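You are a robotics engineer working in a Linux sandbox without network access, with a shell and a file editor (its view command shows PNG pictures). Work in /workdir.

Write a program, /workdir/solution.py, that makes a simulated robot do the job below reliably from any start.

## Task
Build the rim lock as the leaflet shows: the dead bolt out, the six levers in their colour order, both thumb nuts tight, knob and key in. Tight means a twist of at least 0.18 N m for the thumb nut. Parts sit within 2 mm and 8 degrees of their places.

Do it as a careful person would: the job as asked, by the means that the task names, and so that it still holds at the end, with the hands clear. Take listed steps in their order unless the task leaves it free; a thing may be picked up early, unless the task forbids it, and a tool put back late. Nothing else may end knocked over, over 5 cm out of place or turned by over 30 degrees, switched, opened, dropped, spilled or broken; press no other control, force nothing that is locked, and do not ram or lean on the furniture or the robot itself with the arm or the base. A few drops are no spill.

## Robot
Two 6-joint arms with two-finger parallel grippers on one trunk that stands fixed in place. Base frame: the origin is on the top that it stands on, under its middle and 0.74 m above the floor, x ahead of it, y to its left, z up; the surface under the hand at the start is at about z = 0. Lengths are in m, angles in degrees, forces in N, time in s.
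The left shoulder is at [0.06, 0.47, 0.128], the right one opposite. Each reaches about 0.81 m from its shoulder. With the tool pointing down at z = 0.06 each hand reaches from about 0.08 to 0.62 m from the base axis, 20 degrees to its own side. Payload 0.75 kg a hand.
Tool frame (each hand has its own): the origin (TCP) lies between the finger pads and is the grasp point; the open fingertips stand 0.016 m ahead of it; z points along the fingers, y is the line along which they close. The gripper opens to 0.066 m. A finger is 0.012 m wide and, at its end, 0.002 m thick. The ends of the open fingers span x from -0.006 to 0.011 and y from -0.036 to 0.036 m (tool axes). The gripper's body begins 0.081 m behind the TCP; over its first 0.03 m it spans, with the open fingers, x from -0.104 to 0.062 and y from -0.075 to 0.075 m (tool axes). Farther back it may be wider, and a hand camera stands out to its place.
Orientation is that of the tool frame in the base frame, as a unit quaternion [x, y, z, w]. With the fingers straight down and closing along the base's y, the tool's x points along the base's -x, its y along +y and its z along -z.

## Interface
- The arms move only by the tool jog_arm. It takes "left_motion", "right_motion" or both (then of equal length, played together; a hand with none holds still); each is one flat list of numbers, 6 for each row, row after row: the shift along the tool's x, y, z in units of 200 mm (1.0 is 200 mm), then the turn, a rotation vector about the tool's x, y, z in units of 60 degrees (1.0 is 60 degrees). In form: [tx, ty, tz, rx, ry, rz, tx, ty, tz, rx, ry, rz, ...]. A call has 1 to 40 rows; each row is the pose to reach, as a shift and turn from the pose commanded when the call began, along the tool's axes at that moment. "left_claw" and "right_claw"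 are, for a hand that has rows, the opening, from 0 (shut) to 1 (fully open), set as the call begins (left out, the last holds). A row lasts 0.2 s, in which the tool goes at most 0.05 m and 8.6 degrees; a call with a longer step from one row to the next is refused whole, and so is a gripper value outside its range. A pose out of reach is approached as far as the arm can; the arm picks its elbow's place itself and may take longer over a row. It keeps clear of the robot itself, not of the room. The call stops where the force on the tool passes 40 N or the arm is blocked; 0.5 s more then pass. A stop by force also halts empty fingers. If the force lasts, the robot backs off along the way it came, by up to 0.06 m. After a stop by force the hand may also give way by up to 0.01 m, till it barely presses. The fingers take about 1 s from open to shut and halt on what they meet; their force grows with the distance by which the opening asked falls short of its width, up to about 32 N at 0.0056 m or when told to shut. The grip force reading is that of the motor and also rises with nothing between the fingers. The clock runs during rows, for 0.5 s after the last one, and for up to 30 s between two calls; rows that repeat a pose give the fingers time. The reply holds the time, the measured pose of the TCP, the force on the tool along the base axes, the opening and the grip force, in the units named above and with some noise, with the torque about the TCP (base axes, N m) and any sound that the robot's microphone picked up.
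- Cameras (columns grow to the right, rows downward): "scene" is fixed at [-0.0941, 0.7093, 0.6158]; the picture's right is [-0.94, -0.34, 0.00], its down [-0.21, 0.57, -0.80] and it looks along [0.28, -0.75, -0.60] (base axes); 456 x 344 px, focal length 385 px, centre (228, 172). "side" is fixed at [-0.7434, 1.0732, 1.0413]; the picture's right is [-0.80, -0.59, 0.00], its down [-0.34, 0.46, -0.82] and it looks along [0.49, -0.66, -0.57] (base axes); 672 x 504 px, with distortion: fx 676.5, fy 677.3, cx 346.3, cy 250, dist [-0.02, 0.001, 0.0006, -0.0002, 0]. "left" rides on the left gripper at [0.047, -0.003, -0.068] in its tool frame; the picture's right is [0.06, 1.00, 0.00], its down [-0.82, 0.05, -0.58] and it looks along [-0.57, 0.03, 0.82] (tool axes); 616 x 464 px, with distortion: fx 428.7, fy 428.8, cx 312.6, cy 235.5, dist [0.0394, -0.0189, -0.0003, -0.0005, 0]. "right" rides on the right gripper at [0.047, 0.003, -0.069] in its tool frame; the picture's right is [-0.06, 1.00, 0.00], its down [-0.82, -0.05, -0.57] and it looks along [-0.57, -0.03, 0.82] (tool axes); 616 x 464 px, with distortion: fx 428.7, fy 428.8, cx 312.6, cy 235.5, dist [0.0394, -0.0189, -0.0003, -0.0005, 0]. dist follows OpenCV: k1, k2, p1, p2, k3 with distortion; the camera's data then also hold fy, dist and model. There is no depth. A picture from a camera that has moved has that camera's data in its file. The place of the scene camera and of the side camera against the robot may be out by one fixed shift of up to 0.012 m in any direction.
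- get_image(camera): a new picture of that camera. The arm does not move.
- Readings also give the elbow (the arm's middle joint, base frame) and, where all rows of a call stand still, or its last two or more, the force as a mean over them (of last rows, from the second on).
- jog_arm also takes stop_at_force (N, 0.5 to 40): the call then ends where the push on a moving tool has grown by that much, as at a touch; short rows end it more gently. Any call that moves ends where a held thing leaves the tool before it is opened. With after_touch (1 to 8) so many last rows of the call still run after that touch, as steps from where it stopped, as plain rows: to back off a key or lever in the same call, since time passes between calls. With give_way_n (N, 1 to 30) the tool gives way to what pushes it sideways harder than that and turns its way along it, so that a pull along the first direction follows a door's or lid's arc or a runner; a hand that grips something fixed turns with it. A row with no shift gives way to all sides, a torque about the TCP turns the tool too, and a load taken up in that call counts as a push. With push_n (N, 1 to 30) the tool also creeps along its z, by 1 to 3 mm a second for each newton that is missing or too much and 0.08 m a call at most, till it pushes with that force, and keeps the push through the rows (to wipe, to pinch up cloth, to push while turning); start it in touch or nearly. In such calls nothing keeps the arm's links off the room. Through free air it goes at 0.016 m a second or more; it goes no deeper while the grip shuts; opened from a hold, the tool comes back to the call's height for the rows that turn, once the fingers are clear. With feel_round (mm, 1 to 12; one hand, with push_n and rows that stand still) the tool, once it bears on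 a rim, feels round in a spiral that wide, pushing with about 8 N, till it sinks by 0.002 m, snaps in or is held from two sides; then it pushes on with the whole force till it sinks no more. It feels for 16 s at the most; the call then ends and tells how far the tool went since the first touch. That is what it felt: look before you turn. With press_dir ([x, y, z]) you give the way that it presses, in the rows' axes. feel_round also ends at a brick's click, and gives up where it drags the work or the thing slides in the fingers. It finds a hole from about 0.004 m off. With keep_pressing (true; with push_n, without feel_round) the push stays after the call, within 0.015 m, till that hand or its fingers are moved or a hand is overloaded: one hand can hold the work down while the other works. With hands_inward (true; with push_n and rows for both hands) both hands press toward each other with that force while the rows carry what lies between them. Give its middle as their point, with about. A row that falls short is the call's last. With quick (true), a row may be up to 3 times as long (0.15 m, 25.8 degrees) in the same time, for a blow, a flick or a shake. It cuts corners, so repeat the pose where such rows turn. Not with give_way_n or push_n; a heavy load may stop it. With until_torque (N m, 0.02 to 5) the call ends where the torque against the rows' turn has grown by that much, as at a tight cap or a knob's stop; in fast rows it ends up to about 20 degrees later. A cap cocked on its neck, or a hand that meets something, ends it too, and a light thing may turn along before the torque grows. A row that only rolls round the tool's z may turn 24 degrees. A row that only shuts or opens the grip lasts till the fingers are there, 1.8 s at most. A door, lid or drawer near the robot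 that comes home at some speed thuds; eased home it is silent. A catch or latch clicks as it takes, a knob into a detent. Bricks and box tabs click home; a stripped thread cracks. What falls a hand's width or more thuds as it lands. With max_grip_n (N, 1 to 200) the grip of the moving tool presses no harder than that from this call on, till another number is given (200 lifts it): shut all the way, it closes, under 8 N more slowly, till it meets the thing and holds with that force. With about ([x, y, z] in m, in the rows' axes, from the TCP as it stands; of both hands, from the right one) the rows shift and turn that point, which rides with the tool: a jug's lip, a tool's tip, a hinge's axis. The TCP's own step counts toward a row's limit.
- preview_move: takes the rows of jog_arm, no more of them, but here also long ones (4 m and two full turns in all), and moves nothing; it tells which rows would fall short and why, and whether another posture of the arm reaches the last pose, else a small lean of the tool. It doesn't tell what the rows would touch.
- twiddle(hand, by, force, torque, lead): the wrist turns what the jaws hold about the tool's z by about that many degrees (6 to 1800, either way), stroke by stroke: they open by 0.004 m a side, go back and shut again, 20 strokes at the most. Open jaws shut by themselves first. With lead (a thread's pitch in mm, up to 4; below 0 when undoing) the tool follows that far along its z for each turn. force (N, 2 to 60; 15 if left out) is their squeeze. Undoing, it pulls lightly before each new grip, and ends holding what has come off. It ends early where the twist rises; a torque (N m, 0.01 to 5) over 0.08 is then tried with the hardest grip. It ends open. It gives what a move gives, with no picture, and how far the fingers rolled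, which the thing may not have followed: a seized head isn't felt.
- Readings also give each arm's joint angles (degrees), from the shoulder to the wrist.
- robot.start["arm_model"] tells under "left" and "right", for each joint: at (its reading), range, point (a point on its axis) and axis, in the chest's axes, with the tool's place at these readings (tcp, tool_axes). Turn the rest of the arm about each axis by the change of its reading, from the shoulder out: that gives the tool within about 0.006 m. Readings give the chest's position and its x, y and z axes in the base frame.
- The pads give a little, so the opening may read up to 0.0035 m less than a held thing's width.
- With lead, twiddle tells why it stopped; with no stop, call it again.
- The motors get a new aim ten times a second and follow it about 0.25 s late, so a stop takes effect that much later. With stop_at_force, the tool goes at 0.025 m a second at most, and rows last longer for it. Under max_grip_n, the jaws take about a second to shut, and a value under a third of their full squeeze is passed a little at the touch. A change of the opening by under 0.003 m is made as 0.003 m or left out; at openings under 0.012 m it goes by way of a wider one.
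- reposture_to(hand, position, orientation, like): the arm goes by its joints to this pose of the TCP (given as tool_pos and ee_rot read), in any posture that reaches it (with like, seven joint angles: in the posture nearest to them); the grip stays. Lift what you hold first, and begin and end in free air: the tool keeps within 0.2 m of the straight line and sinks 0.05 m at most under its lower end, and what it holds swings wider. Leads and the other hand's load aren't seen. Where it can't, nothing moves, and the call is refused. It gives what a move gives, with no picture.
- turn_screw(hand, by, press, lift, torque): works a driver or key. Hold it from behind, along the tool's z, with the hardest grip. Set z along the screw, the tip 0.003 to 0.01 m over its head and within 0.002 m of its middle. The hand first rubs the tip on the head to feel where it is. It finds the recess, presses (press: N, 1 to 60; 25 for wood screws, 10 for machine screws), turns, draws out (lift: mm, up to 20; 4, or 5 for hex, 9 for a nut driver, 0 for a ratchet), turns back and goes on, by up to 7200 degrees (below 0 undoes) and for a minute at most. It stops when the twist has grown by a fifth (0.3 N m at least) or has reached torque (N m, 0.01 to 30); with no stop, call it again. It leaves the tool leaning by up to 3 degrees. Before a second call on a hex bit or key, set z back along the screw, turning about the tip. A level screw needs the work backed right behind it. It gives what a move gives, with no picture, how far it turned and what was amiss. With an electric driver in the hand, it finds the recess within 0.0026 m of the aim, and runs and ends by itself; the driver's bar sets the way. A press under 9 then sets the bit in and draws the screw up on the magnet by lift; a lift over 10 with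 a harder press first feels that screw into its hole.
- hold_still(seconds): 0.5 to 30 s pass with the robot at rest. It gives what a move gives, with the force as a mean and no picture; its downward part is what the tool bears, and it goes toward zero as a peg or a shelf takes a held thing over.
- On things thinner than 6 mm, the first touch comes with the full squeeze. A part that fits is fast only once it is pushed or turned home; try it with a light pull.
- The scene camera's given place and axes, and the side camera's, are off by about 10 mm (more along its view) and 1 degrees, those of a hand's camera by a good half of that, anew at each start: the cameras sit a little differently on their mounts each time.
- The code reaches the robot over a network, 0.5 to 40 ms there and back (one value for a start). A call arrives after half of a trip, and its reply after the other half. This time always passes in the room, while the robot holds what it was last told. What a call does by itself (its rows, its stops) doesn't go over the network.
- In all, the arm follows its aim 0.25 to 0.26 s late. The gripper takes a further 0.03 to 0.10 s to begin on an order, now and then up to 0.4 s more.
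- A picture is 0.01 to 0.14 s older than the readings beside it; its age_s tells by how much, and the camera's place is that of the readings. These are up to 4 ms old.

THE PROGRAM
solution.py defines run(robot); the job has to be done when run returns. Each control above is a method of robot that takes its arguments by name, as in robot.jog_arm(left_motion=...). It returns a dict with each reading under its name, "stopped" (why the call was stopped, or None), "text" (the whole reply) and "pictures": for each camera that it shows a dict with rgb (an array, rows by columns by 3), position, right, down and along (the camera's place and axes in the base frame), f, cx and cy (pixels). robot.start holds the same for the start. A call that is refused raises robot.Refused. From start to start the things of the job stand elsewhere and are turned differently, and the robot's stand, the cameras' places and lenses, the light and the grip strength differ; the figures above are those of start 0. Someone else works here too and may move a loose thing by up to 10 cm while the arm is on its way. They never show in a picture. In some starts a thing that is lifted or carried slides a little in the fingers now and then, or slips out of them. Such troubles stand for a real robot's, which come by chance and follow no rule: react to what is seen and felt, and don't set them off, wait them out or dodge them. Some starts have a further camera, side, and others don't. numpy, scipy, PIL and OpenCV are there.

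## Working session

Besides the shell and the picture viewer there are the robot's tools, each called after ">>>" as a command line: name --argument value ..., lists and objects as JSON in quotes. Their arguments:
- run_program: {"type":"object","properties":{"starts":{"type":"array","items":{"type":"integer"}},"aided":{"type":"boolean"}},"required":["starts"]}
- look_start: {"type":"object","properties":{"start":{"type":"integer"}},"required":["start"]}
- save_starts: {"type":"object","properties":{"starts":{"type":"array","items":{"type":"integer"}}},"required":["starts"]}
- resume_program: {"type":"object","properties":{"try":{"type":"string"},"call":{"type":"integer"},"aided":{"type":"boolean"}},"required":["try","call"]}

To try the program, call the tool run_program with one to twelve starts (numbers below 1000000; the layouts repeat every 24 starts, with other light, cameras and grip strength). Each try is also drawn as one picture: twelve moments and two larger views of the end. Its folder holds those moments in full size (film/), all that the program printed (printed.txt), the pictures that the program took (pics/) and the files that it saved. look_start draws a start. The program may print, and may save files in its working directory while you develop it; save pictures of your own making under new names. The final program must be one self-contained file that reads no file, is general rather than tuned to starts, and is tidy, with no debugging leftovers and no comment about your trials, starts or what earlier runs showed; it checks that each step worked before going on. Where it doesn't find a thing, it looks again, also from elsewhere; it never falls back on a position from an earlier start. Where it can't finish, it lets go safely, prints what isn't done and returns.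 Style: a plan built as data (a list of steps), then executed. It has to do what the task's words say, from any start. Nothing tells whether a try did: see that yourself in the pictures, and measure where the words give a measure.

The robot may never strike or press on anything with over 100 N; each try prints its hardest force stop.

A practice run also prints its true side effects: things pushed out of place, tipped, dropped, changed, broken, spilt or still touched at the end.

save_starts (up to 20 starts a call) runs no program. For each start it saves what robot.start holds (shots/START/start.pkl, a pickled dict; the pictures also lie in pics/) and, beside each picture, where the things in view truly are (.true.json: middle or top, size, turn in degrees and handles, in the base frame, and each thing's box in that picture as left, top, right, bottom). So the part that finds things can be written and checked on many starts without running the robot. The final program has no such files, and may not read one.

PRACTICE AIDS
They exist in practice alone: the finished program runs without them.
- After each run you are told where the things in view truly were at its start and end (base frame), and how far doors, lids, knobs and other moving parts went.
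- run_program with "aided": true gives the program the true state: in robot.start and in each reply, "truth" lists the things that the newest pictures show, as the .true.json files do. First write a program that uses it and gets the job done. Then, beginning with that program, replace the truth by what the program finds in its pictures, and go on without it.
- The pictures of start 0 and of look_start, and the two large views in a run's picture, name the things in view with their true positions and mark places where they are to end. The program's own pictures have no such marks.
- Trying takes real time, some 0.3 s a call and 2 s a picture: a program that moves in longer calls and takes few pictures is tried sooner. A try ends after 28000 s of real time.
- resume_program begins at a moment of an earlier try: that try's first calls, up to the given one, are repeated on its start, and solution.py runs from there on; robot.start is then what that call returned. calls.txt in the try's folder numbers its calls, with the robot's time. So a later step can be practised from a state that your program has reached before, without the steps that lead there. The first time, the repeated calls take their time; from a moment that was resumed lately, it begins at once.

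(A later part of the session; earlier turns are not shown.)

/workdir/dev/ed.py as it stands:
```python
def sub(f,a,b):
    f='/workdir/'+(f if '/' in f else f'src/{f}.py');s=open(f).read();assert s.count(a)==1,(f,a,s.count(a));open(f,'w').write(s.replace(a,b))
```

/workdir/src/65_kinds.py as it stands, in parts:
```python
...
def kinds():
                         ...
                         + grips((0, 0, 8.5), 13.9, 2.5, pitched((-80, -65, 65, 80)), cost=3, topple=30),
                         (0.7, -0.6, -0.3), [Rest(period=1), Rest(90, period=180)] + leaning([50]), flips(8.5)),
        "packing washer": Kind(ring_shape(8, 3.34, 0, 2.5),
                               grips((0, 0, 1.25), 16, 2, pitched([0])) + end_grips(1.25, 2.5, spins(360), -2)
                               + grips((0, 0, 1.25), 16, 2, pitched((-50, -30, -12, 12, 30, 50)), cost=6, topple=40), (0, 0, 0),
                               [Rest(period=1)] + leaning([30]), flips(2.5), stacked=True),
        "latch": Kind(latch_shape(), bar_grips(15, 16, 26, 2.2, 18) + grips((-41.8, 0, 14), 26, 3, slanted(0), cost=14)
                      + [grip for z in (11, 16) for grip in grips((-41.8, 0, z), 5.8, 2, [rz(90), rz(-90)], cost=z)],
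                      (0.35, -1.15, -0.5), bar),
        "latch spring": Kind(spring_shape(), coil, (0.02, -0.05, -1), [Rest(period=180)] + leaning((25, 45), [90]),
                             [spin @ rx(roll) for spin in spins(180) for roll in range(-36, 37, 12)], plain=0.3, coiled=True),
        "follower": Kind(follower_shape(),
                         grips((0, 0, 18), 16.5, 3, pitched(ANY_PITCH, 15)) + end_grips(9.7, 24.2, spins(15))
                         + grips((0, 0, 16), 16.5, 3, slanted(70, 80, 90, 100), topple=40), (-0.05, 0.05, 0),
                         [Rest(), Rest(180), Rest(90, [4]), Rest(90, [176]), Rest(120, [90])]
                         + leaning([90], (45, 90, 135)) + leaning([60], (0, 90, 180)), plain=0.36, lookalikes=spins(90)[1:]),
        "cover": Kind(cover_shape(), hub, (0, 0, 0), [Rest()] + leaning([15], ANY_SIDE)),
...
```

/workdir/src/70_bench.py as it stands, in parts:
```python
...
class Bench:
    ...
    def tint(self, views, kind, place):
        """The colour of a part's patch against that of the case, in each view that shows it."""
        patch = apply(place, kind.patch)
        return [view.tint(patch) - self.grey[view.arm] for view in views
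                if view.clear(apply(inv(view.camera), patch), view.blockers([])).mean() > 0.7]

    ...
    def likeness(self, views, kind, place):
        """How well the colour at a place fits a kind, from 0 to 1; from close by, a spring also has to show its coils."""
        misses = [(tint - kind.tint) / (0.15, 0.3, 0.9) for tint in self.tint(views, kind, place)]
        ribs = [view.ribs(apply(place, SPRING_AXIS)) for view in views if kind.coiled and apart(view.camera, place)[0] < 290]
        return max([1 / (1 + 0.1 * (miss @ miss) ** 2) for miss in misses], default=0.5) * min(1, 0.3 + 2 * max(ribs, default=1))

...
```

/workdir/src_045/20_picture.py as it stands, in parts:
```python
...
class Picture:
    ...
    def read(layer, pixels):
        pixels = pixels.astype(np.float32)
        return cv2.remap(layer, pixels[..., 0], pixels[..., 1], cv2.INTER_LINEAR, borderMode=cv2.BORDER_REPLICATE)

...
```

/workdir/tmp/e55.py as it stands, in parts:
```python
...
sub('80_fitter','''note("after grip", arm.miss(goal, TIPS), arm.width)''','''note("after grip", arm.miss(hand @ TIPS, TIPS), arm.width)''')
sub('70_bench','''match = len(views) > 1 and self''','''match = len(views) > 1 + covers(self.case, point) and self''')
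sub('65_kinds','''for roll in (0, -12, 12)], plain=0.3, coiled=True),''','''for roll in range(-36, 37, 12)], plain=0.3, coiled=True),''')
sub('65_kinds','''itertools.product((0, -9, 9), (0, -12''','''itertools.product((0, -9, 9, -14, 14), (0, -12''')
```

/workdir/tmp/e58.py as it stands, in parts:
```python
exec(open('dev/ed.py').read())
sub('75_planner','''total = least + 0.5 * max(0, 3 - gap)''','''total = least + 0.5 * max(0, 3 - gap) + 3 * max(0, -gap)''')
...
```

```bash
cd /workdir && cat src/80_fitter.py src/85_builder.py
```

```text
# ---------------------------------------------------------------- handling parts

ARM_DOUBT = spread(0.8, 0.8, 0.8, 0.25, 0.25, 0.25)  # of a calibrated camera's place
CASE_PLAY = spread(0.8, 0.8, 0, 0, 0, 0.4)
TIPS, PADS = at(PAD_MIDDLE, 0, FINGER_TIP), at(PAD_MIDDLE, 0, FINGER_TIP - 3)
SLIDES = spread(1, 0.3, 0.8, 1, 3, 1), spread(4, 0.5, 4, 4, 14, 4)  # of a part between the pads: usual, and after a slip
CLAMPED = spread(0.3, 0.3, 0.3, 1, 0.4, 1)  # the same for a part that is held by its faces
# What is tried where a part does not sink: lifting it so far, coming down shifted or tilted so, stirring or feeling so far.
Coax = collections.namedtuple("Coax", "lift offset stir feel", defaults=(0, np.eye(4), 0, 0))
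FEELING = Coax(), Coax(), Coax(feel=3), Coax(2.5), Coax(2.5, feel=4), Coax(2.5, at(1.5, 0, 0)), Coax(2.5, at(-1.5, 0, 0), feel=4)
PECKING = (Coax(), Coax(), Coax(2.5), Coax(stir=1.5), Coax(2.5), Coax(2.5, at(0.8, 0, 0)), Coax(2.5, at(-0.8, 0, 0)),
           Coax(2.5, stir=2.2), Coax(2.5, at(1.5, 0, 0)), Coax(2.5, at(-1.5, 0, 0)), Coax(2.5, stir=2.8))
ROCKING = (Coax(), Coax(), Coax(stir=1.5), *[Coax(0, at(0, 0, 10) @ rz(way) @ rx(tilt) @ rz(-way) @ at(0, 0, -10), 1.5)
                                             for tilt in (2.5, 4.5) for way in (0, 180, 90, 270)])


def note(*words):
    pass


class Handler:
    """Takes parts up and puts them down, looking before and after."""

    def __init__(self, rig, bench):
        self.rig, self.bench, self.snagged = rig, bench, False
        self.fished = False  # whether the fingers have gone into the case for a stray part

    def in_sight(self, view, *without):
        """What may hide a thing in this view, the part in the hand included."""
        arm, blockers = view.arm, view.blockers(self.rig.standing(*without))
        if arm.held and arm.held not in without:
            blockers.append((arm.held.shape, inv(arm.camera) @ arm.in_hand, 1.5))
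        return blockers

    def landmark(self):
        """What shows of the case, with its cover once that is on, and the things that this stands for."""
        case, cover = self.bench.case, self.bench.named("cover")[0]
        if cover.seat is not None:
            return Shape().add(case.shape).add(cover.shape), (case, cover)
        return case.shape, (case,)

    def set_by_case(self, view):
        """Sets the hand's place right by the case in a view; what is off in the level is partly put down to the case."""
        arm, case, (shape, things) = view.arm, self.bench.case, self.landmark()
        place, _, fit = view.observe(shape, case.place, ARM_DOUBT + CASE_PLAY, self.in_sight(view, *things))
        note("case", fit.score, fit.count, to_step(inv(case.place) @ place))
        if fit.score < 0.3 or fit.count < 40:
            return False
        seen = to_step(inv(case.place) @ inv(view.fix) @ place)
        shift = level(case.place @ from_step(seen * (0.6, 0.6, 0, 0, 0, 0.5)) @ inv(case.place), 0)
        for thing in self.bench.lock():
            thing.place = shift @ thing.place
        arm.fix = view.fix = case.place @ inv(place) @ view.fix
        return True

    def look_at_part(self, view, part, doubt):
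        """Refines the place of a part that lies somewhere; tells whether it showed there, and that way round."""
        (place, cov, fit), *others = [view.observe(part.shape, part.place @ spin, part.cov + doubt, self.in_sight(view, part))
                                      for spin in (np.eye(4), *part.kind.lookalikes)]
        note(part.name, fit.score, fit.count, to_step(inv(part.place) @ place), *[other.score for _, _, other in others])
        there = fit.score > max([part.kind.plain] + [0.9 * other.score for _, _, other in others])
        if there:
            part.place, part.cov = place, cov
        return there

    def see_held(self, view, slide, moved=np.eye(4)):
        """Observes the part in the hand, as moved about the pads and with a doubt of how it slid."""
        arm, axes = view.arm, carry(inv(view.arm.in_hand) @ PADS)
        guess = arm.hand @ PADS @ moved @ inv(PADS) @ arm.in_hand
        return view.observe(arm.held.shape, guess, arm.held.cov + axes @ slide @ axes.T, view.blockers([]))

    def believe_held(self, arm, place, cov, fit):
        note("in hand", fit.score, fit.count, to_step(inv(PADS) @ inv(arm.hand) @ place @ inv(arm.in_hand) @ PADS))
        if fit.score > 0.7 * arm.held.kind.plain:
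            arm.in_hand, arm.held.cov = inv(arm.hand) @ place, cov

    def look_in_hand(self, view):
        """Finds how the part sits between the fingers."""
        def better(one, other, lead):
            return one if one[2].score > other[2].score + lead and one[2].evidence > other[2].evidence else other

        part = view.arm.held
        if part.grip.edgewise:
            return
        best = better(self.see_held(view, SLIDES[1]), self.see_held(view, SLIDES[0]), 0.13 if part.kind.coiled else 0.06)
        if best[2].score < part.kind.plain + 0.1:
            for angle, depth in itertools.product((-40, -20, 0, 20, 40), (0, 5)):
                best = better(self.see_held(view, SLIDES[1], at(0, 0, depth) @ ry(angle)), best, 0.1)
        if part.kind.blind:
            doubt, blockers = best[1] + spread(.3, .3, .3, .5, .5, 6), view.blockers([])
            best = max((view.observe(part.shape, best[0] @ spin, doubt, blockers) for spin in (np.eye(4), *part.kind.blind)),
                       key=lambda option: option[2].score)
        self.believe_held(view.arm, *best)

    def check_hold(self, arm):
        if arm.lost_hold:
            raise Snag(f"the {arm.held.name} slipped")

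    def close_in(self, arm, goal, short):
        """Brings the open fingertips to a goal, and gives up as soon as something holds them back; tells whether they are there."""
        def near(within):
            return np.linalg.norm(arm.miss(goal, TIPS)[:3]) < within

        arm.glide(goal @ at(0, 0, -14) @ inv(TIPS))
        arm.settle(goal @ at(0, 0, -14), TIPS, (2, 1.3, 4, 2, 2, 2), goes=3)
        if not near(20):
            return False
        arm.glide(goal @ at(0, 0, -2.5) @ inv(TIPS))
        aim, allowed = (raised(goal, 1), (1.3, 1.3, 1.5, 1.5, 2, 1.5)) if short else (goal, (1.3, 1.5, 0.7, 1.5, 2, 1.5))
        for within in (10, 6.5, *[5] * (2 if short else 6)):
            note("  closing", arm.miss(goal, TIPS)[:3], arm.force)
            if not near(within) or arm.settle(aim, TIPS, allowed, goes=1):
                break
        # a thin part is taken with the fingertips resting on what it lies on
        for _ in range(2 if short and near(4) else 0):
            arm.nudge(raised(goal, -short - 0.5), TIPS, (1, 1, 1, 1.5, 2, 1.5), free=False)
        note("before grip", arm.miss(goal, TIPS), short, arm.force)
        return near(4)

    def grasp(self, part, move):
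        """Looks at a part from just above it and shuts the fingers on it."""
        arm, grip, short = move.arm, move.grip, move.take.short
        turned, planned = inv(part.place) @ move.take.place, raised(move.take.place, short) @ grip.place
        part.tried.append((arm, planned))
        self.fished |= covers(self.bench.case, planned[:3, 3])
        arm.take_aim()
        self.rig.travel(arm, move.take.place @ grip.place @ at(0, 0, -HOVER), move.take.opening)
        there = self.look_at_part(self.rig.picture(arm), part, ARM_DOUBT)
        hand = raised(part.place, short) @ turned @ grip.place
        before, after = (self.rig.room(arm, part).gap(hand_bulk(move.take.opening), place) for place in (planned, hand))
        note("room", before, after)
        if not there or after < min(before, 0) - 4.5:
            raise Snag(f"the {part.name} is not where it was")
        if not self.close_in(arm, hand @ TIPS, short):
            raise Snag(f"the fingers did not get to the {part.name}")
        arm.work_fingers(0, relax=not short)
        note("after grip", arm.miss(hand @ TIPS, TIPS), arm.width)
        if not -4.5 < arm.width - grip.width < 2 or arm.width < 1:
            raise Snag(f"the fingers did not close on the {part.name} as they should")
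        arm.held, arm.in_hand, arm.hold_width = part, inv(arm.hand) @ part.place @ turned, arm.width
        off = (inv(grip.place) @ inv(arm.in_hand))[1, 3]
        arm.in_hand, part.cov, part.grip = at(0, off, 0) @ arm.in_hand, spread(.3, .3, .3, .5, .5, .5), grip
        part.tried.pop()
        arm.doubt_sag(0.2)

    def take(self, part, move):
        self.grasp(part, move)
        move.arm.lift(30, pace=0.2)
        self.check_hold(move.arm)
        if move.grip.edgewise:
            self.believe_held(move.arm, *self.see_held(self.rig.picture(move.arm), CLAMPED))

    def lower(self, arm, goal, tip, start, end, play, enough, coaxing=PECKING):
        """Feels a frame on the hand down onto a goal, from one height to another.

        Returns that frame as it had to be shifted or tilted on the way, or None if it did not get near enough.
        """
        height = lowest = -arm.miss(goal, tip)[2]
        stalls, allowed, as_hand = 0, (*play[:2], 0.5, 1, 1, play[2]), rz(heading(inv(tip)))
        while height > end + (enough if stalls else 0.7) and stalls < len(coaxing):
            coax, wary = coaxing[stalls], height > start - 4 or stalls
            led, target = tip @ as_hand @ coax.offset @ inv(as_hand), max(end - 0.5 - stalls, height - (3 if wary else 6))
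            touch = max(target, min(height - 0.3, start)) if wary else target
            if coax.lift:
                arm.nudge(raised(goal, height + coax.lift), led, allowed, free=False)
            arm.nudge(raised(goal, touch), led, allowed, touch - target, free=False)
            stuck = -arm.miss(goal, tip)[2] > lowest - 1.5
            if stuck and coax.stir:
                arm.stir(tip, coax.stir * np.array([1, 1, min(play[2], 2.5)]))
            if stuck and coax.feel:
                arm.feel(coax.feel)
            self.check_hold(arm)
            wanted, height = height - target, -arm.miss(goal, tip)[2]
            note("  lower", stalls, arm.miss(goal, tip), arm.force)
            stalls, tip = (0, led) if lowest - height > min(wanted, 3) / 2 else (stalls + 1, tip)
            lowest = min(lowest, height)
        return tip if height < end + enough else None

    def let_go(self, arm, opening, place):
        arm.work_fingers(opening)
        arm.held.place, arm.held = place, None
        arm.doubt_sag(0.2)

    def back_off(self, arm):
        arm.glide(arm.hand @ at(0, 0, -HOVER - 5))

    def held_grip(self, arm):
        return Grip(inv(arm.in_hand), round(arm.hold_width + 1), topple=arm.held.grip.topple)

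    def set_down(self, arm):
        """Puts the part in the hand on a free spot of the table, as upright as it can."""
        part = arm.held
        self.look_in_hand(self.rig.picture(arm))
        grip = self.held_grip(arm)
        leave = Planner(self.rig, self.bench, part).put_aside(arm, grip)
        if leave is None or not self.rig.way(arm, raised(leave.place, 20) @ grip.place):
            return self.leave_here(arm)
        note("set down", to_step(leave.place), lean(leave.place), leave.short, 180 - lean(leave.place @ grip.place))
        self.rig.travel(arm, raised(leave.place, 20) @ grip.place)
        self.check_hold(arm)
        goal = at(*leave.place[:3, 3])
        tip = arm.in_hand @ inv(leave.place) @ goal
        arm.glide(raised(goal, leave.short + 6) @ inv(tip))
        self.lower(arm, goal, tip, 6, leave.short - 1.5, (3, 3, 5), 4)
        self.let_go(arm, leave.opening + 4, leave.place)
        self.back_off(arm)

    def leave_here(self, arm):
        """Lowers the part in the hand to whatever is under it, and lets it go."""
        start, room, load = arm.hand, self.rig.room(arm), arm.bulk()
        depth = next(depth for depth in itertools.count(0, 2) if room.gap(load, raised(start, -depth - 2)) < 0)
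        arm.glide(raised(start, -depth))
        self.let_go(arm, arm.width + 7, arm.hand @ arm.in_hand)
        arm.glide(start)

    def recover(self, arm):
        """Gets a hand clear after a snag, with nothing in it."""
        arm.take_aim()
        if arm.held and arm.lost_hold:
            part, place = arm.held, arm.hand @ arm.in_hand
            point = apply(place, part.kind.middle)
            floor = CASE_STOREYS[1] if covers(self.bench.case, point) else self.bench.support(point)
            part.place, arm.held = raised(place, min(0, floor + 6 - point[2])), None
        if not arm.held and arm.width > 1 and arm.gripping:
            arm.work_fingers(arm.width + 7)
        if arm.hand[2, 3] < 100 and self.rig.things[0].shape.gap(arm.bulk(), raised(arm.hand, 35)) > 3:
            arm.lift(35)
        if arm.held:
            self.set_down(arm)


# ---------------------------------------------------------------- building the lock

THREAD_START = 5.0  # how high a nut stands when it meets the thread
RUNNING_TWIST, TIGHT_TWIST, AMPLE_TWIST = 0.15, 0.20, 0.24  # N m beyond the wrist's friction


class Builder(Handler):
    """Carries out the steps of the plan."""

    def choose(self, part, good_enough):
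        """The best Move to the seat and, unless that is cheap, the best one to a free spot; one of them is not None."""
        for daring in (0, 1.2, 3, 6):
            planner = Planner(self.rig, self.bench, part, daring)
            move = planner.direct(part.place)
            aside = None if move and move.cost < good_enough else planner.roundabout()
            if move or aside:
                return move, aside
        raise Snag(f"there is no way to take the {part.name}")

    def fetch(self, part):
        """Takes a part with a grip that can also fit it; if there is no good one, first puts it down better."""
        for go in range(5):
            if go:
                self.bench.find(part)
            move, aside = self.choose(part, 12 + 8 * go)
            note("move", move and (move.arm.side, round(move.cost, 1), move.take.opening, move.take.short, move.leave.opening, move.leave.short, round(180 - lean(move.take.place @ move.grip.place)), round(180 - lean(move.leave.place @ move.grip.place))))
            note("aside" if aside else "-", aside and (aside.arm.side, round(aside.cost, 1), aside.take.opening, aside.take.short, aside.leave.opening, aside.leave.short, round(180 - lean(aside.take.place @ aside.grip.place)), round(180 - lean(aside.leave.place @ aside.grip.place))))
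            if move and not (aside and aside.cost < move.cost):
                self.take(part, move)
                return move.arm
            self.take(part, aside)
            self.set_down(aside.arm)
        raise Snag(f"the {part.name} does not come to lie well")

    def plan_leave(self, step, arm, before=None):
        """How the part, as it sits in the hand, can be left on its seat; else it is put down to be taken anew."""
        part, grip, seats = arm.held, self.held_grip(arm), arm.held.seats()
        if before:
            seats = [(apart(before.place, seat)[1] / 5, seat) for _, seat in seats]
        leave = Planner(self.rig, self.bench, part).leave(arm, grip, seats, step.drop + min(step.drop, 2.5))
        if leave is None or not step.allows(grip, 5):
            self.set_down(arm)
            raise Snag(f"the {part.name} sat badly in the fingers")
        return leave

    def peek(self, arm):
        """Looks at the case past a part that hides it, from a little aside."""
        home, shape, room = arm.hand, self.landmark()[0], self.rig.room(arm)
        blockers, options = [(arm.held.shape, inv(arm.camera) @ arm.in_hand, 1.5)], []
        view = self.rig.picture(arm)
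        for spin in spins(45):
            hand = at(*apply(spin, (30, 0, 12))) @ home
            if posture_cost(arm, hand) is not None and room.gap(hand_bulk(round(arm.width)), hand) > 8:
                place = inv(hand @ arm.camera) @ self.bench.case.place
                options.append((len(view.visible(shape, place, blockers + view.blockers([]))[0]), hand))
        if options:
            arm.glide(max(options, key=lambda option: option[0])[1])
            self.set_by_case(self.rig.picture(arm))
            arm.glide(home)

    def sink(self, step, arm, tip, gate, goal, end):
        """Takes a frame on the hand down by way of a gate to a height over its goal; tells whether it got there."""
        arm.settle(raised(gate, step.entry + 3.5), tip, (0.9, 0.9, 2, 2, 2, 1.5 * step.play[2]), goes=5)
        note("over", arm.miss(goal, tip), end)
        led, coaxing = tip, step.coaxing if arm.held.grip.slant < 20 else PECKING
        if step.through:
            led = self.lower(arm, gate, tip, step.entry, step.through.height, step.play, 1.2, coaxing)
            coaxing = step.through.coaxing
        if led is None or self.lower(arm, goal, led, step.entry, end, step.play, step.enough, coaxing) is None:
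            return False
        if step.slide is not None:
            arm.settle(goal @ at(step.slide, 0, end + 0.5), tip, (0.5, 1, 2, 3, 3, 3), goes=3, free=False)
            note("slid", arm.miss(goal, tip))
        return True

    def insert(self, step, arm):
        """Brings the part in the hand down onto its seat; returns how to leave it there."""
        base, case = arm.held.base, self.bench.case
        guide = self.bench.named(step.through.name)[0] if step.through else base
        leave, up = self.plan_leave(step, arm), at(*apply(rz(heading(case.place)), (*step.beside, step.entry + 10)))
        self.rig.travel(arm, up @ leave.place @ inv(arm.in_hand))
        for _ in range(3 if step.needs else 6):
            self.check_hold(arm)
            view = self.rig.picture(arm)
            self.look_in_hand(view)
            if not self.set_by_case(view):
                self.peek(arm)
            elif guide is not case:
                self.look_at_part(view, guide, spread(.5, .4, .05, .05, .05, .4))
            leave = self.plan_leave(step, arm, leave)
            if apart(arm.hand @ arm.in_hand, leave.place)[1] > 5:
                self.rig.travel(arm, up @ leave.place @ inv(arm.in_hand))
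                continue
            goal = at(*apply(base.place @ step.seat, step.lead)) @ rz(heading(case.place))
            tip, end = arm.in_hand @ inv(leave.place) @ goal, THREAD_START if step.screwed else leave.short
            gate = level(guide.place @ inv(case.place @ guide.seat) @ goal, goal[2, 3]) if step.through else goal
            if self.sink(step, arm, tip, gate, goal, end):
                return leave
            arm.glide(raised(goal, step.entry + 6) @ inv(tip))
            arm.glide(up @ goal @ inv(tip))
        self.set_down(arm)
        if step.needs:
            self.push_home(step.needs)
        raise Snag(f"the {step.name} does not go in")

    def grip_nut(self, arm, nut):
        """Turns the open hand back, centres its axis on the nut and shuts it; returns how far it may turn."""
        def centre(within):
            goal = pose(rz(heading(arm.hand)) @ rx(180), apply(nut.place, (0, 0, 4.5)))
            on_axis = inv(from_step(arm.offsets[9:])) @ at(0, 0, FINGER_TIP)
            return arm.settle(goal, on_axis, (within, within, 1.2 * within, 2, 2, 20), 4)

        room, load = self.rig.room(arm, nut), hand_bulk(round(arm.width))
        angles = [a for a in range(-165, 166, 15) if room.gap(load, arm.fix @ arm.chain(np.r_[arm.q[:5], a])[-1]) < 1]
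        first = max([a + 15 for a in angles if a < arm.q[5]], default=-165)
        last = min([a - 15 for a in angles if a > arm.q[5]], default=165)
        if not centre(2.5):
            raise Snag("the hand is not over the nut")
        arm.roll(first, 23)
        if not self.look_at_part(self.rig.picture(arm), nut, spread(.5, .5, .5, .1, .1, .1)):
            raise Snag("the nut does not show between the fingers")
        centre(1.1)
        note("centred", to_step(inv(self.bench.case.place) @ nut.place)[:3])
        arm.work_fingers(0)
        if arm.width < 23:
            raise Snag("the fingers did not close on the nut")
        return last

    def screw(self, arm, nut):
        """Runs a nut down its stud in strokes of the wrist, slowly near the end, and tightens it; the fingers end open."""
        arm.roll(min(arm.aim[5] + 90, 165), 5, until_torque=RUNNING_TWIST)
        friction, opening = [], 34
        self.let_go(arm, opening, arm.hand @ arm.in_hand)
        nut.cov = spread(.5, .5, .5, .5, .5, .5)
        for _ in range(14):
            last = self.grip_nut(arm, nut)
            arm.roll(arm.aim[5] + 3, 1.5)
            friction.append(arm.twist)
            stride = 21 if self.off_seat(nut, nut.step.seat)[2] > 2.2 else 5
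            free = arm.twist < AMPLE_TWIST and arm.roll(last, stride, until_torque=RUNNING_TWIST)
            note("stroke", len(friction), free, friction[-1], arm.twist, arm.width, arm.q[5], arm.force)
            tight = not free and self.tighten(arm, min(np.median(friction), 0.1))
            arm.work_fingers(opening)
            if tight:
                return
            nut.place = raised(nut.place, -0.7 * free)
        raise Snag("the nut does not come tight")

    def tighten(self, arm, friction):
        """Turns on by a few degrees at most, as the fingers then slide; tells whether the wrist bears the twist wanted."""
        twists = []
        while len(twists) < 3 or len(twists) < 6 and np.mean(twists[-3:]) < AMPLE_TWIST:
            arm.roll(arm.aim[5] + (1 if twists else 3), 3.1)
            note("  tighten", arm.q[5], arm.aim[5] - arm.q[5], arm.twist, arm.width)
            twists.append(arm.twist - friction)
        return np.mean(twists[-3:]) > TIGHT_TWIST

    def off_seat(self, part, seat):
        """The step from a seat in the case's axes to the part's place, about the part's middle."""
        middle = at(*part.kind.middle)
        return to_step(inv(self.bench.case.place @ seat @ middle) @ part.place @ middle)

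    def see_seat(self, part, seat, view):
        """How far a view shows the part off a seat; None if it does not show there."""
        self.set_by_case(view)
        part.place, part.cov = self.bench.case.place @ seat, spread(1.2, 1, 0.7, 2, 2, 2)
        if not self.look_at_part(view, part, 0):
            return None
        if part.kind.stacked and self.bench.likeness([view], part.kind, part.place) < 0.25:
            return None
        miss, middle = self.off_seat(part, seat), at(*part.kind.middle)
        note("seated", miss, self.bench.likeness([view], part.kind, part.place))
        turned = rz(miss[5] * (len(part.kind.twins) == 1))
        part.place = self.bench.case.place @ seat @ middle @ at(*miss[:2], 0) @ turned @ inv(middle)
        return miss

    def look_at_seat(self, part, seat, earlier=()):
        point = apply(self.bench.case.place @ seat, part.kind.patch).mean(axis=0)
        return self.rig.look(point, 140 + part.kind.size / 2, unlike=earlier)

    def seated(self, step, part, views=()):
        """Whether the part is on its seat, by the views given or by one more; if so, it belongs to the lock from now on."""
        seat, views = part.base.seat @ step.seat, list(views)
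        for k in range(len(views) + 1):
            view = views[k] if k < len(views) else self.look_at_seat(part, seat, views)
            miss = view and self.see_seat(part, seat, view)
            if miss is not None and np.all(np.abs(miss) < step.limits):
                part.seat = seat
                return True
        return False

    def lies_home(self, part):
        """Whether a part that was last seen near its seat proves to sit there."""
        belief, step = (part.place, part.cov), part.step
        near = part.place is not None and np.linalg.norm(self.off_seat(part, part.base.seat @ step.seat)[:2]) < 6
        if near and not step.screwed and self.seated(step, part):
            return True
        part.place, part.cov = belief
        return False

    def on_thread(self, step, nut):
        miss = self.off_seat(nut, step.seat)
        return np.linalg.norm(miss[:2]) < 3 and miss[2] < THREAD_START + 2.5 and lean(nut.place) < 12

    def fit(self, step):
        """Takes a part, brings it to its seat and checks that it sits there."""
        part = min((part for part in self.bench.named(step.name) if part.seat is None), key=lambda part: part.place is None)
        part.step, part.base = step, self.bench.named(step.on)[0]
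        if not part.sure:
            if self.lies_home(part):
                return
            self.bench.find(part)
            if self.lies_home(part):
                return
        part.sure = False
        if step.screwed and self.on_thread(step, part):
            part.place = level(part.place, part.place[2, 3])
            move = Planner(self.rig, self.bench, part).direct(part.place)
            if move is None:
                raise Lost("the nut on its stud is out of reach")
            arm = move.arm
            self.grasp(part, move)
        else:
            arm = self.fetch(part)
            leave = self.insert(step, arm)
        if step.screwed:
            self.screw(arm, part)
        else:
            self.let_go(arm, leave.opening, leave.place)
        self.back_off(arm)
        if not self.seated(step, part, [self.rig.picture(arm)]):
            raise Snag(f"the {part.name} does not sit right")

    def plan_shove(self, part, point, way, length):
        """The arm that has most room for a shove, and the poses of its fingertips at the beginning and at the end."""
        options, fingers = [], hand_bulk(0)
        for arm in self.rig.arms:
            room = self.rig.room(arm, part)
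            for nearer, tilt, spin in itertools.product((0, 1.5), (0, -6, 6, -13, 13), spins(90)):
                start = at(*point + nearer * way) @ rx(tilt) @ spin @ DOWN
                hand = start @ inv(TIPS)
                touch = next(free for free in itertools.count(0, 0.2) if part.shape.gap(fingers, at(*free * way) @ hand) < 0.1)
                start, end = part.place @ start, part.place @ at(*(touch + length) * way) @ start
                cost = posture_cost(arm, start @ inv(TIPS))
                gap = min(touch, *[room.gap(fingers, tips @ inv(TIPS)) for tips in (raised(start, 30), start, end)])
                if cost is not None and gap > -1.5:
                    options.append((cost + max(0, 3 - gap), arm, start, end))
        if not options:
            raise Snag(f"there is no room to push the {part.name}")
        return min(options, key=lambda option: option[0])[1:]

    def shove(self, part, point, way, length):
        """Brings the shut fingertips down at a point of a part, and pushes the part so far that way, all in its axes."""
        arm, *ends = self.plan_shove(part, point, way, length)
        before = part.place
        arm.take_aim()
        self.rig.travel(arm, raised(ends[0], 25) @ inv(TIPS), 0)
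        arm.work_fingers(0)
        self.set_by_case(self.rig.picture(arm))
        start, end = (part.place @ inv(before) @ tips for tips in ends)
        along = (inv(end) @ part.place)[:3, :3] @ way
        arm.settle(raised(start, 14), TIPS, (1.2, 1.2, 3, 2, 2, 2), goes=3)
        arm.glide(start @ inv(TIPS))
        arm.settle(start, TIPS, (1.5, 1.5, 1, 2, 2, 2), goes=3)
        for _ in range(5):
            note("push", arm.side, along, arm.miss(end, TIPS), arm.force)
            if arm.miss(end, TIPS)[:3] @ along < 0.3:
                break
            arm.nudge(end, TIPS, (*(1.2 - 0.8 * np.abs(along)), 2, 2, 2), free=False)
        arm.glide(raised(start, 30) @ inv(TIPS))

    def push_home(self, step):
        """Shoves a bolt that lies too far in, or askew, ever farther, until a picture shows it near enough to its seat."""
        part, views, beyond = self.bench.named(step.name)[0], [], collections.Counter()
        for lenience in np.linspace(1, 1.8, 9):
            views += filter(None, [self.look_at_seat(part, part.seat, views[-1:])])
            if not views or self.see_seat(part, part.seat, views[-1]) is None:
                continue
            moved = inv(self.bench.case.place @ part.seat) @ part.place
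            for point, axis, least, most, farther in step.shoves:
                off = (apply(moved, point) - point)[axis]
                if not least < off / lenience < most:
                    self.shove(part, point, -np.sign(off) * np.eye(3)[axis], abs(off) + beyond[axis, off > 0])
                    beyond[axis, off > 0] += farther
                    break
            else:
                return
        raise Lost(f"the {part.name} does not go home")

    def look_over(self, step):
        """If the fingers have had to fish in the case, fits again what they may have knocked off its seat."""
        for part in (self.bench.named(name)[0] for name in step.names if self.fished):
            part.seat = None
            self.carry_out(part.step)

    def carry_out(self, step):
        for arm in self.rig.arms:
            arm.caution = CAUTION
        for _ in range(18):
            try:
                for arm in self.rig.arms if self.snagged else ():
                    self.recover(arm)
                self.snagged = False
                return step.action(self, step)
            except Snag as snag:
                print(f"{step.name}: {snag}")
                note("SNAG", snag)
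                self.snagged = True
        raise Lost(f"the {step.name} could not be fitted")

    def withdraw(self):
        """Leaves both hands empty and clear of the work, as far as they can be."""
        for arm, _ in itertools.product(self.rig.arms, range(2)):
            try:
                if self.snagged:
                    self.recover(arm)
                self.rig.park(arm)
            except (Snag, Lost) as trouble:
                print(f"The {arm.side} hand could not withdraw: {trouble}")
                self.snagged = True
```

```bash
cd /workdir && cat src/90_plan.py src/95_run.py; cat tmp/t56.py; cat final.py; grep -n "def tint" -A14 src/52_view.py
```

```text
# ---------------------------------------------------------------- the plan

SEAT_LIMITS = np.array([1.7, 1.7, 2, 4.5, 4.5, 6])
# A part that another passes through, the height down to which that keeps to it, and what helps it on from there.
Gate = collections.namedtuple("Gate", "name height coaxing")
# Where the fingertips come down in a part's axes, along which axis they push, between what limits no push is needed there,
# and by how much each push outdoes the one before.
Shove = collections.namedtuple("Shove", "point axis least most farther")


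class FitStep:
    """A part goes down onto its seat, which is given in the axes of the thing that it sits on.

    entry    its height when it first meets something
    lead     the point of it that is aimed
    play     its room in x, y and heading
    drop     how far it may fall into place
    enough   how near it must get
    through  its Gate
    pitches  those of the grips that will do
    slide    if nothing holds it along x, where it is led from its seat once down
    slack    how much further off it may lie in x, y and heading, as it is then pushed home
    needs    the PushStep that is done again if it does not go in
    beside   where it shows best, in x and y from its hole
    wobble   how loosely it sits
    coaxing  what helps it in
    """
    action = staticmethod(Builder.fit)

    def __init__(self, name, on, seat, entry, lead=(0, 0, 0), play=(0.5, 0.5, 1.5), drop=3, enough=2.5, through=None,
                 slide=None, slack=(0, 0, 0), needs=None, pitches=(-90, 90), screwed=False, beside=(0, 0), wobble=1,
                 coaxing=PECKING):
        self.name, self.on, self.seat, self.entry, self.lead, self.play = name, on, seat, entry, lead, play
        self.drop, self.enough, self.through, self.slide, self.needs = drop, enough, through, slide, needs
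        self.pitches, self.screwed, self.beside, self.coaxing = pitches, screwed, beside, coaxing
        self.limits = SEAT_LIMITS * (wobble, wobble, 1, wobble, wobble, wobble) + (*slack[:2], 0, 0, 0, slack[2])

    def allows(self, grip, slack=1):
        return self.pitches[0] - slack < grip.pitch < self.pitches[1] + slack and grip.slant < 60


class PushStep:
    """A bolt is pushed home with these Shoves, as far as it needs them."""
    action = staticmethod(Builder.push_home)

    def __init__(self, name, *shoves):
        self.name, self.shoves = name, shoves


class CheckStep:
    """Parts that lie loose in the case are made sure of before the cover hides them."""
    action = staticmethod(Builder.look_over)

    def __init__(self, *names):
        self.name, self.names = "check of the open case", names


LEVER_ORDER = "red", "white", "blue", "black", "green", "purple"
BOLT_OUT = PushStep("dead bolt", Shove((15.3, 0, 12), 0, -1, np.inf, 2))
LATCH_OUT = PushStep("latch", Shove((2.1, 0, 12), 0, -1, np.inf, 1))
LATCH_STRAIGHT = PushStep("latch", *LATCH_OUT.shoves, Shove((-9, 0, 3), 1, -1.1, 1.1, 0.7))
PLAN = [
    FitStep("dead bolt", "case", at(15.87, -6, FLOOR), 22.45, lead=(44, 0, 0), play=(0.6, 0.4, 0.7), slide=0, slack=(3, 0, 0)),
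    BOLT_OUT,
    *[FitStep(colour + " lever", "case", at(*PIVOT, FLOOR + 3 + 2.5 * k), 19.45 - 2.5 * k, lead=(47.9, 0, 0),
              play=(0.4, 0.5, 0.6), needs=BOLT_OUT) for k, colour in enumerate(LEVER_ORDER)],
    FitStep("key bush", "case", at(*KEY_PIN, FLOOR), 18.4, play=(0.5, 0.5, 5), drop=9),
    FitStep("packing washer", "case", at(*PIVOT, FLOOR + 18), 4.5, play=(0.8, 0.8, 5), pitches=(-20, 20)),
    FitStep("latch", "case", at(30.1, 27.8, FLOOR), 22.45, lead=(30, 0, 0), play=(0.6, 0.4, 0.7), drop=10, slide=0,
            slack=(3, 3, 3)),
    LATCH_STRAIGHT,
    FitStep("latch spring", "case", at(-31.3, 28, -10.4), 5.7, play=(0.6, 0.5, 2), slide=-1.5, pitches=(-20, 20),
            needs=LATCH_STRAIGHT),
    LATCH_STRAIGHT,
    FitStep("follower", "case", at(*FOLLOWER_HOLE, FLOOR), 16.8, play=(0.4, 0.4, 1.5), drop=0, enough=1.6,
            through=Gate("latch", 4, PECKING), needs=LATCH_STRAIGHT),
    CheckStep("packing washer", "latch spring"),
    LATCH_OUT,
    BOLT_OUT,
    FitStep("cover", "case", at(0, 0, 0), 12, lead=(0, -33, 0), play=(0.5, 0.5, 0.4)),
    *[FitStep("thumb nut", "case", at(*stud, COVER_THICKNESS), 9.5, play=(0.5, 0.5, 5), enough=1.8, pitches=(0, 0), screwed=True,
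              coaxing=FEELING) for stud in STUDS],
    FitStep("key", "case", at(*KEYHOLE, -13.4), 15.9, play=(0.4, 0.4, 1), enough=1.8, through=Gate("cover", 12, ROCKING),
            beside=(8, 0), wobble=1.6, coaxing=FEELING),
    FitStep("knob", "follower", at(0, 0, 3.2), 34.3, play=(0.4, 0.4, 1.2), pitches=(20, 60), wobble=1.8),
]
PART_NAMES = [step.name for step in PLAN if isinstance(step, FitStep)]




def run(robot):
    rig = Rig(robot)
    bench = Bench(rig, PART_NAMES)
    builder, left = Builder(rig, bench), list(PLAN)
    try:
        bench.survey()
        while left:
            builder.carry_out(left[0])
            left.pop(0)
        print("The lock is built.")
    except Exception as trouble:
        print(f"Stopped: {trouble}. Not done: {', '.join(step.name for step in left)}.")
        builder.snagged = True
    builder.withdraw()
exec(open('/workdir/dev/data.py').read())
rig,B,b=world('045_start1026',10);D=load('047_start1026');part=B.named('latch')[0];M=dict(D.pics[7]['places'])['latch']
print(B.grey.values())
for k in range(4,9):
    v=OldView(D[k],rig);f=v.locate(part.shape,M,spread(1,1,1,1,1,1),v.blockers([]));print(v.arm.side,round(f.score,2),f.distinct,B.tint([v],part.kind,M),round(B.likeness([v],part.kind,M),2))
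# tints of all parts as seen in hover pictures
import re
out=collections.defaultdict(list)
for run in '045_start1026','045_start1031','045_start1013','045_start1007','041_start2004','041_start2008','041_start2012','039_start1004','039_start1016','039_start1049','039_start66':
    try: rig,B,b=world(run,0);D=load(run)
    except Exception as e: print(run,e);continue
    seen=set()
    for m in re.finditer(r'\[\d+ p(\d+)\] ([a-z ]+) (0\.\d+) \d+ \[.*\n(?:.* call .*\n)*.*before grip',open(f'/workdir/runs/{run}/log.txt').read()):
        if m[2] in seen or float(m[3])<.45: continue
        seen.add(m[2]);p=D[int(m[1])]
        if p['rgb'] is None: continue
        v=OldView(p,rig);kind=B.named(m[2])[0].kind
        P=min((M for n,M in p['places'] if n==m[2] and M is not None),key=lambda M:apart(M,v.camera)[0]);t=B.tint([v],kind,P)
        if t: out[m[2]].append(np.r_[t[0]-kind.tint,B.likeness([v],kind,P)])
for n,L in out.items(): L=np.array(L);print(n,len(L),'mean',L.mean(0)[:3],'sd',L.std(0)[:3],'like',np.sort(L[:,3])[:4])
import glob,re,ast
t='\n\n\n'.join(open(f).read().strip('\n') for f in sorted(glob.glob('/workdir/src/*.py')))+'\n'
t=t.replace('def note(*words):\n    pass\n\n\n','')
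t=re.sub(r'^ +note\(.*\n','',t,flags=re.M)
t=t.replace(' = self.force = ',' = ').replace('        self.force = np.array(reply[self.side + "_contact_force"])\n','')
assert 'note' not in t
tree=ast.parse(t);open('/workdir/solution.py','w').write(t)
names=[n.name for n in ast.walk(tree) if isinstance(n,(ast.FunctionDef,ast.ClassDef))]+[n.id for n in ast.walk(tree) if isinstance(n,ast.Name) and isinstance(n.ctx,ast.Store)]+[n.attr for n in ast.walk(tree) if isinstance(n,ast.Attribute) and isinstance(n.ctx,ast.Store)]+[a.name for n in ast.walk(tree) if isinstance(n,(ast.Import,ast.ImportFrom)) for a in n.names if not a.asname]
used={n.id for n in ast.walk(tree) if isinstance(n,ast.Name) and isinstance(n.ctx,ast.Load)}|{n.attr for n in ast.walk(tree) if isinstance(n,ast.Attribute) and isinstance(n.ctx,ast.Load)}
print('unused',sorted(set(names)-used))
for f in ast.walk(tree):
    if isinstance(f,ast.FunctionDef):
        u={n.id for n in ast.walk(f) if isinstance(n,ast.Name) and isinstance(n.ctx,ast.Load)}
        d={n.id for n in ast.walk(f) if isinstance(n,ast.Name) and isinstance(n.ctx,ast.Store)}|{a.arg for a in f.args.args}
        if d-u-{'_','self'}: print('local unused',f.name,d-u-{'_','self'})
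L=t.split('\n');print(len(L),'lines; longest',max(map(len,L)),'over 130:',[i+1 for i,l in enumerate(L) if len(l)>130],'over 120:',sum(len(l)>120 for l in L))
75:    def tint(self, points):
76-        """Redness, blueness and brightness, as logarithms, of what shows within the outline of points in the room."""
77-        outline = cv2.convexHull(self.project(apply(inv(self.camera), points)).clip(-1e4, 1e4).astype(np.int32))
78-        mask = cv2.fillConvexPoly(np.zeros(self.rgb.shape[:2], np.uint8), outline, 1) > 0
79-        r, g, b = np.log(self.rgb[mask] + 6).T if mask.any() else np.zeros((3, 1))
80-        return np.median([r - g, b - g, g], axis=1)
81-
82-    def ribs(self, points):
83-        """How much of a line of points in the room is crossed by edges."""
84-        pixels = self.project(apply(inv(self.camera), points))
85-        return self.across(pixels[None], unit(pixels[-1:] - pixels[:1]))[1].mean()
86-
87-    def spots(self, things, supports):
88-        """Where unexplained edges run in several directions, on the table or the supports, as (strength, pixel)."""
89-        pixels = np.stack(np.meshgrid(*(np.arange(1.5, n, 4) for n in self.size)), axis=-1)
```

```bash
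cd /workdir && timeout 500 python3 tmp/t56.py
```

```text
dict_values([array([-0.02,  0.03,  4.54], dtype=float32), array([-0.06,  0.04,  4.86], dtype=float32)])
right 0.79 1 [array([ 0.16, -0.69, -0.74], dtype=float32)] 0.37
left 0.74 1 [array([ 0.2 , -0.73, -0.03], dtype=float32)] 0.48
left 0.67 1 [array([ 0.19, -0.75, -0.24], dtype=float32)] 0.53
right 0.79 1 [array([ 0.2 , -0.7 , -0.39], dtype=float32)] 0.48
right 0.82 1 [array([ 0.14, -0.6 ,  0.52], dtype=float32)] 0.18
dead bolt 7 mean [ 0.03 -0.04  0.06] sd [0.   0.01 0.14] like [1. 1. 1. 1.]
red lever 1 mean [ 0.32 -0.08 -0.61] sd [0. 0. 0.] like [0.28]
white lever 1 mean [-0.01 -0.03 -0.08] sd [0. 0. 0.] like [1.]
green lever 1 mean [-0.34 -0.17 -0.17] sd [0. 0. 0.] like [0.25]
purple lever 1 mean [ 0.1   0.14 -0.3 ] sd [0. 0. 0.] like [0.95]
key bush 3 mean [-0.05 -0.02 -0.46] sd [0.04 0.06 0.05] like [0.92 0.99 0.99]
packing washer 3 mean [ 0.07 -0.12  0.32] sd [0.01 0.   0.11] like [0.96 0.98 0.98]
latch 6 mean [ 0.07 -0.15 -0.36] sd [0.02 0.01 0.14] like [0.91 0.95 0.95 0.97]
latch spring 4 mean [ 0.19 -0.25 -0.38] sd [0.01 0.01 0.21] like [0.52 0.59 0.63 0.64]
follower 5 mean [ 0.   -0.03 -0.19] sd [0.03 0.03 0.3 ] like [0.96 1.   1.   1.  ]
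thumb nut 2 mean [ 0.06  0.13 -0.27] sd [0.   0.01 0.16] like [0.97 0.99]
key 2 mean [ 0.08 -0.11  0.06] sd [0.   0.01 0.1 ] like [0.97 0.98]
knob 2 mean [0.   0.02 0.  ] sd [0.   0.02 0.1 ] like [1. 1.]
```

```bash
cd /workdir && grep -h "seated" runs/04[15]_start*/log.txt runs/039_start*/log.txt 2>/dev/null | awk '{print $NF}' | sort -n | head -30 | tr '\n' ' '; echo; grep -h -B1 "seated" runs/04[15]_start*/log.txt runs/039_start*/log.txt | grep -A1 "lever" | grep -v "^--" | paste - - | awk '{print $3,$4,$NF}' | sort -k3 -n | head -20; cat tmp/t47.py; cat tmp/t51.py
```

```text
0.01 0.1 0.1 0.11 0.13 0.15 0.16 0.18 0.22 0.23 0.31 0.34 0.34 0.35 0.37 0.37 0.39 0.41 0.41 0.43 0.44 0.46 0.47 0.5 0.5 0.5 0.5 0.5 0.5 0.5 
red lever 0.46
black lever 0.5
black lever 0.5
black lever 0.5
black lever 0.5
black lever 0.5
black lever 0.5
black lever 0.5
blue lever 0.5
blue lever 0.5
blue lever 0.5
blue lever 0.5
blue lever 0.5
blue lever 0.5
blue lever 0.5
blue lever 0.5
green lever 0.5
green lever 0.5
green lever 0.5
green lever 0.5
exec(open('/workdir/dev/replay.py').read())
import time
def note(*w):
    if w[0]=='moved': print(*w)
def go(R,part,idx,hint,guess=None):
    V=[]
    for k in idx:
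        R.rig.look=lambda *a,**b:R.view(k);R.bench.look_for(part,None,None,V)
    part.place=guess;t=time.time()
    m=R.bench.search([part],V,np.array(hint,float)).get(part)
    print(idx,m and (apply(m.place,part.kind.middle),round(m.merit,2),m.witnesses),round(time.time()-t),flush=True)
    return V,m
def aimpoint(k,z):
    v=R.view(k);return v.ground(v.project(np.array([0,-.17,1.])),z)
if sys.argv[1]=='a':
  R=Replay('043_start2015');part=R.fitted(12)
  T=at(327,-96,4.4)@rz(89)
  go(R,part,[446,448],T[:3,3],T);go(R,part,[456,459,462],T[:3,3])
  for idx in [464,468],[488,491],[504,507],[523,526],[545,548],[565,568],[577,580],[596,599],[608,612]: go(R,part,idx,aimpoint(idx[0],23))
if sys.argv[1]=='b':
  R=Replay('043_start2010');part=R.fitted(20);h=aimpoint(1067,15);ims=[]
  for idx in [1067,1072],[1067,1072,1074],[1081,1084,1087],[1092,1095],[1092,1095,1098,1100],[1114,1117],[1157,1159],[1211,1214]:
    V,m=go(R,part,idx,aimpoint(idx[0],20))
    if m: ims+=[overlay(v,[(part.shape,inv(v.camera)@m.place)],3,'auto') for v in V]
  cv2.imwrite('tmp/a.png',fitmont(ims[:12],6,250,250))
exec(open('/workdir/dev/replay.py').read())
import time
_a=Bench.search
def search(self,parts,views,hint=None):
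    t=time.time();r=_a(self,parts,views,hint)
    print('  ',[(p.name,apply(m.place,p.kind.middle).round().tolist(),round(lean(m.place)),round(float(m.merit),2),int(m.witnesses)) for p,m in r.items()],[p.name for p in parts if p.place is None],round(time.time()-t),flush=True);return r
Bench.search=search
for run in sys.argv[1:]:
    f=f'/workdir/tmp/replay_{run}.pkl'
    if os.path.exists(f): os.remove(f)
    print(run)
    try: R=Replay(run)
    except Exception as e: print('ERR',repr(e))
```

```bash
cd /workdir && for d in runs/03[5-9]_* runs/04*_*; do if [ -f $d/printed.txt ]; then n=$(grep -E "^[a-z ]+: " $d/printed.txt | cut -d: -f1 | sort | uniq -c | sort -rn | head -1); echo "$d $(grep -c 'The lock is built' $d/printed.txt) $n"; fi; done | awk '$3>=4'
```

```text
runs/036_start1072 0       7 packing washer
runs/040_start2004 1      10 latch
runs/043_start2010 0      12 key
runs/043_start2015 0      12 latch spring
runs/045_start1007 0      18 purple lever
runs/045_start1013 0      18 latch spring
runs/045_start1026 0      18 latch
runs/045_start1031 0       7 dead bolt
runs/048_start1013 0      36 latch spring
```

```bash
cd /workdir && python3 - <<'E'
exec(open('dev/ed.py').read())
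sub('70_bench','''        misses = [(tint - kind.tint) / (0.15, 0.3, 0.9) for tint in self.tint(views, kind, place)]
''','''        leeway = (0.15, 0.3, 0.9) + 0.1 * np.abs(kind.tint)
        misses = [(tint - kind.tint) / leeway for tint in self.tint(views, kind, place)]
''')
sub('65_kinds','(0.35, -1.15, -0.5), bar)','(0.3, -1, -0.45), bar)')
sub('80_fitter','"""Brings the open fingertips to a goal, and gives up as soon as something holds them back; tells whether they are there."""','"""Brings the open fingertips to a goal, unless something holds them back; tells whether they are there."""')
E
(timeout 550 python3 tmp/t51.py 043_start2010 043_start2015 041_start1031 > tmp/o1.txt 2>&1 &) ; timeout 550 python3 tmp/t51.py 039_start1004 039_start1016 039_start1049; sleep 20; cat tmp/o1.txt
```

```text
039_start1004
   [('key bush', [252.0, -375.0, 2.0], 4, 0.81, 2), ('thumb nut', [334.0, -372.0, 6.0], 3, 0.79, 2), ('follower', [205.0, -275.0, 24.0], 1, 0.77, 3), ('thumb nut', [242.0, -219.0, 12.0], 59, 0.65, 3), ('knob', [-18.0, -293.0, 34.0], 0, 0.57, 2)] [] 19
survey used up to 91
039_start1016
   [('key bush', [69.0, 16.0, 4.0], 0, 0.89, 11), ('thumb nut', [328.0, 22.0, 6.0], 1, 0.83, 9), ('thumb nut', [343.0, -156.0, 7.0], 0, 0.77, 5), ('knob', [291.0, -316.0, 23.0], 68, 0.55, 3), ('follower', [238.0, -244.0, 14.0], 72, 0.32, 2)] [] 105
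survey used up to 89
039_start1049
   [('key bush', [363.0, -70.0, 4.0], 3, 0.91, 7), ('thumb nut', [293.0, -73.0, 6.0], 1, 0.85, 11), ('thumb nut', [394.0, -225.0, 7.0], 0, 0.79, 5), ('knob', [214.0, -307.0, 34.0], 0, 0.72, 4), ('follower', [-30.0, -317.0, 7.0], 91, 0.53, 3)] [] 25
survey used up to 89
043_start2010
   [('key bush', [279.0, 19.0, 4.0], 1, 0.89, 14), ('thumb nut', [-24.0, -113.0, 6.0], 1, 0.77, 5), ('follower', [105.0, -58.0, 12.0], 0, 0.72, 15), ('thumb nut', [226.0, -207.0, 7.0], 179, 0.71, 3), ('knob', [342.0, -57.0, 34.0], 0, 0.65, 6)] [] 24
survey used up to 93
043_start2015
   [('thumb nut', [275.0, -38.0, 5.0], 1, 0.81, 13), ('thumb nut', [234.0, -167.0, 6.0], 1, 0.81, 5), ('follower', [236.0, -391.0, 11.0], 1, 0.66, 2), ('knob', [341.0, 56.0, 33.0], 0, 0.65, 6), ('key bush', [324.0, -169.0, 6.0], 85, 0.57, 6)] [] 25
survey used up to 93
041_start1031
   [('thumb nut', [275.0, -37.0, 7.0], 0, 0.83, 14), ('thumb nut', [234.0, -167.0, 7.0], 0, 0.8, 7), ('follower', [237.0, -390.0, 11.0], 1, 0.71, 2), ('knob', [340.0, 56.0, 34.0], 0, 0.68, 6), ('key bush', [324.0, -170.0, 5.0], 86, 0.57, 7)] [] 22
survey used up to 91
```

```bash
cd /workdir && python3 - <<'E'
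exec(open('dev/ed.py').read())
sub('85_builder','for _ in range(18):','for _ in range(15):')
E
python3 final.py && cp solution.py keep/solution_049.py && cp -r src src_049 && python3 -c "import solution" && grep -n "INJECT\|note\|open(\|pickle\|truth" solution.py
```

```text
unused ['_', 'run']
2617 lines; longest 130 over 130: [] over 120: 58
```

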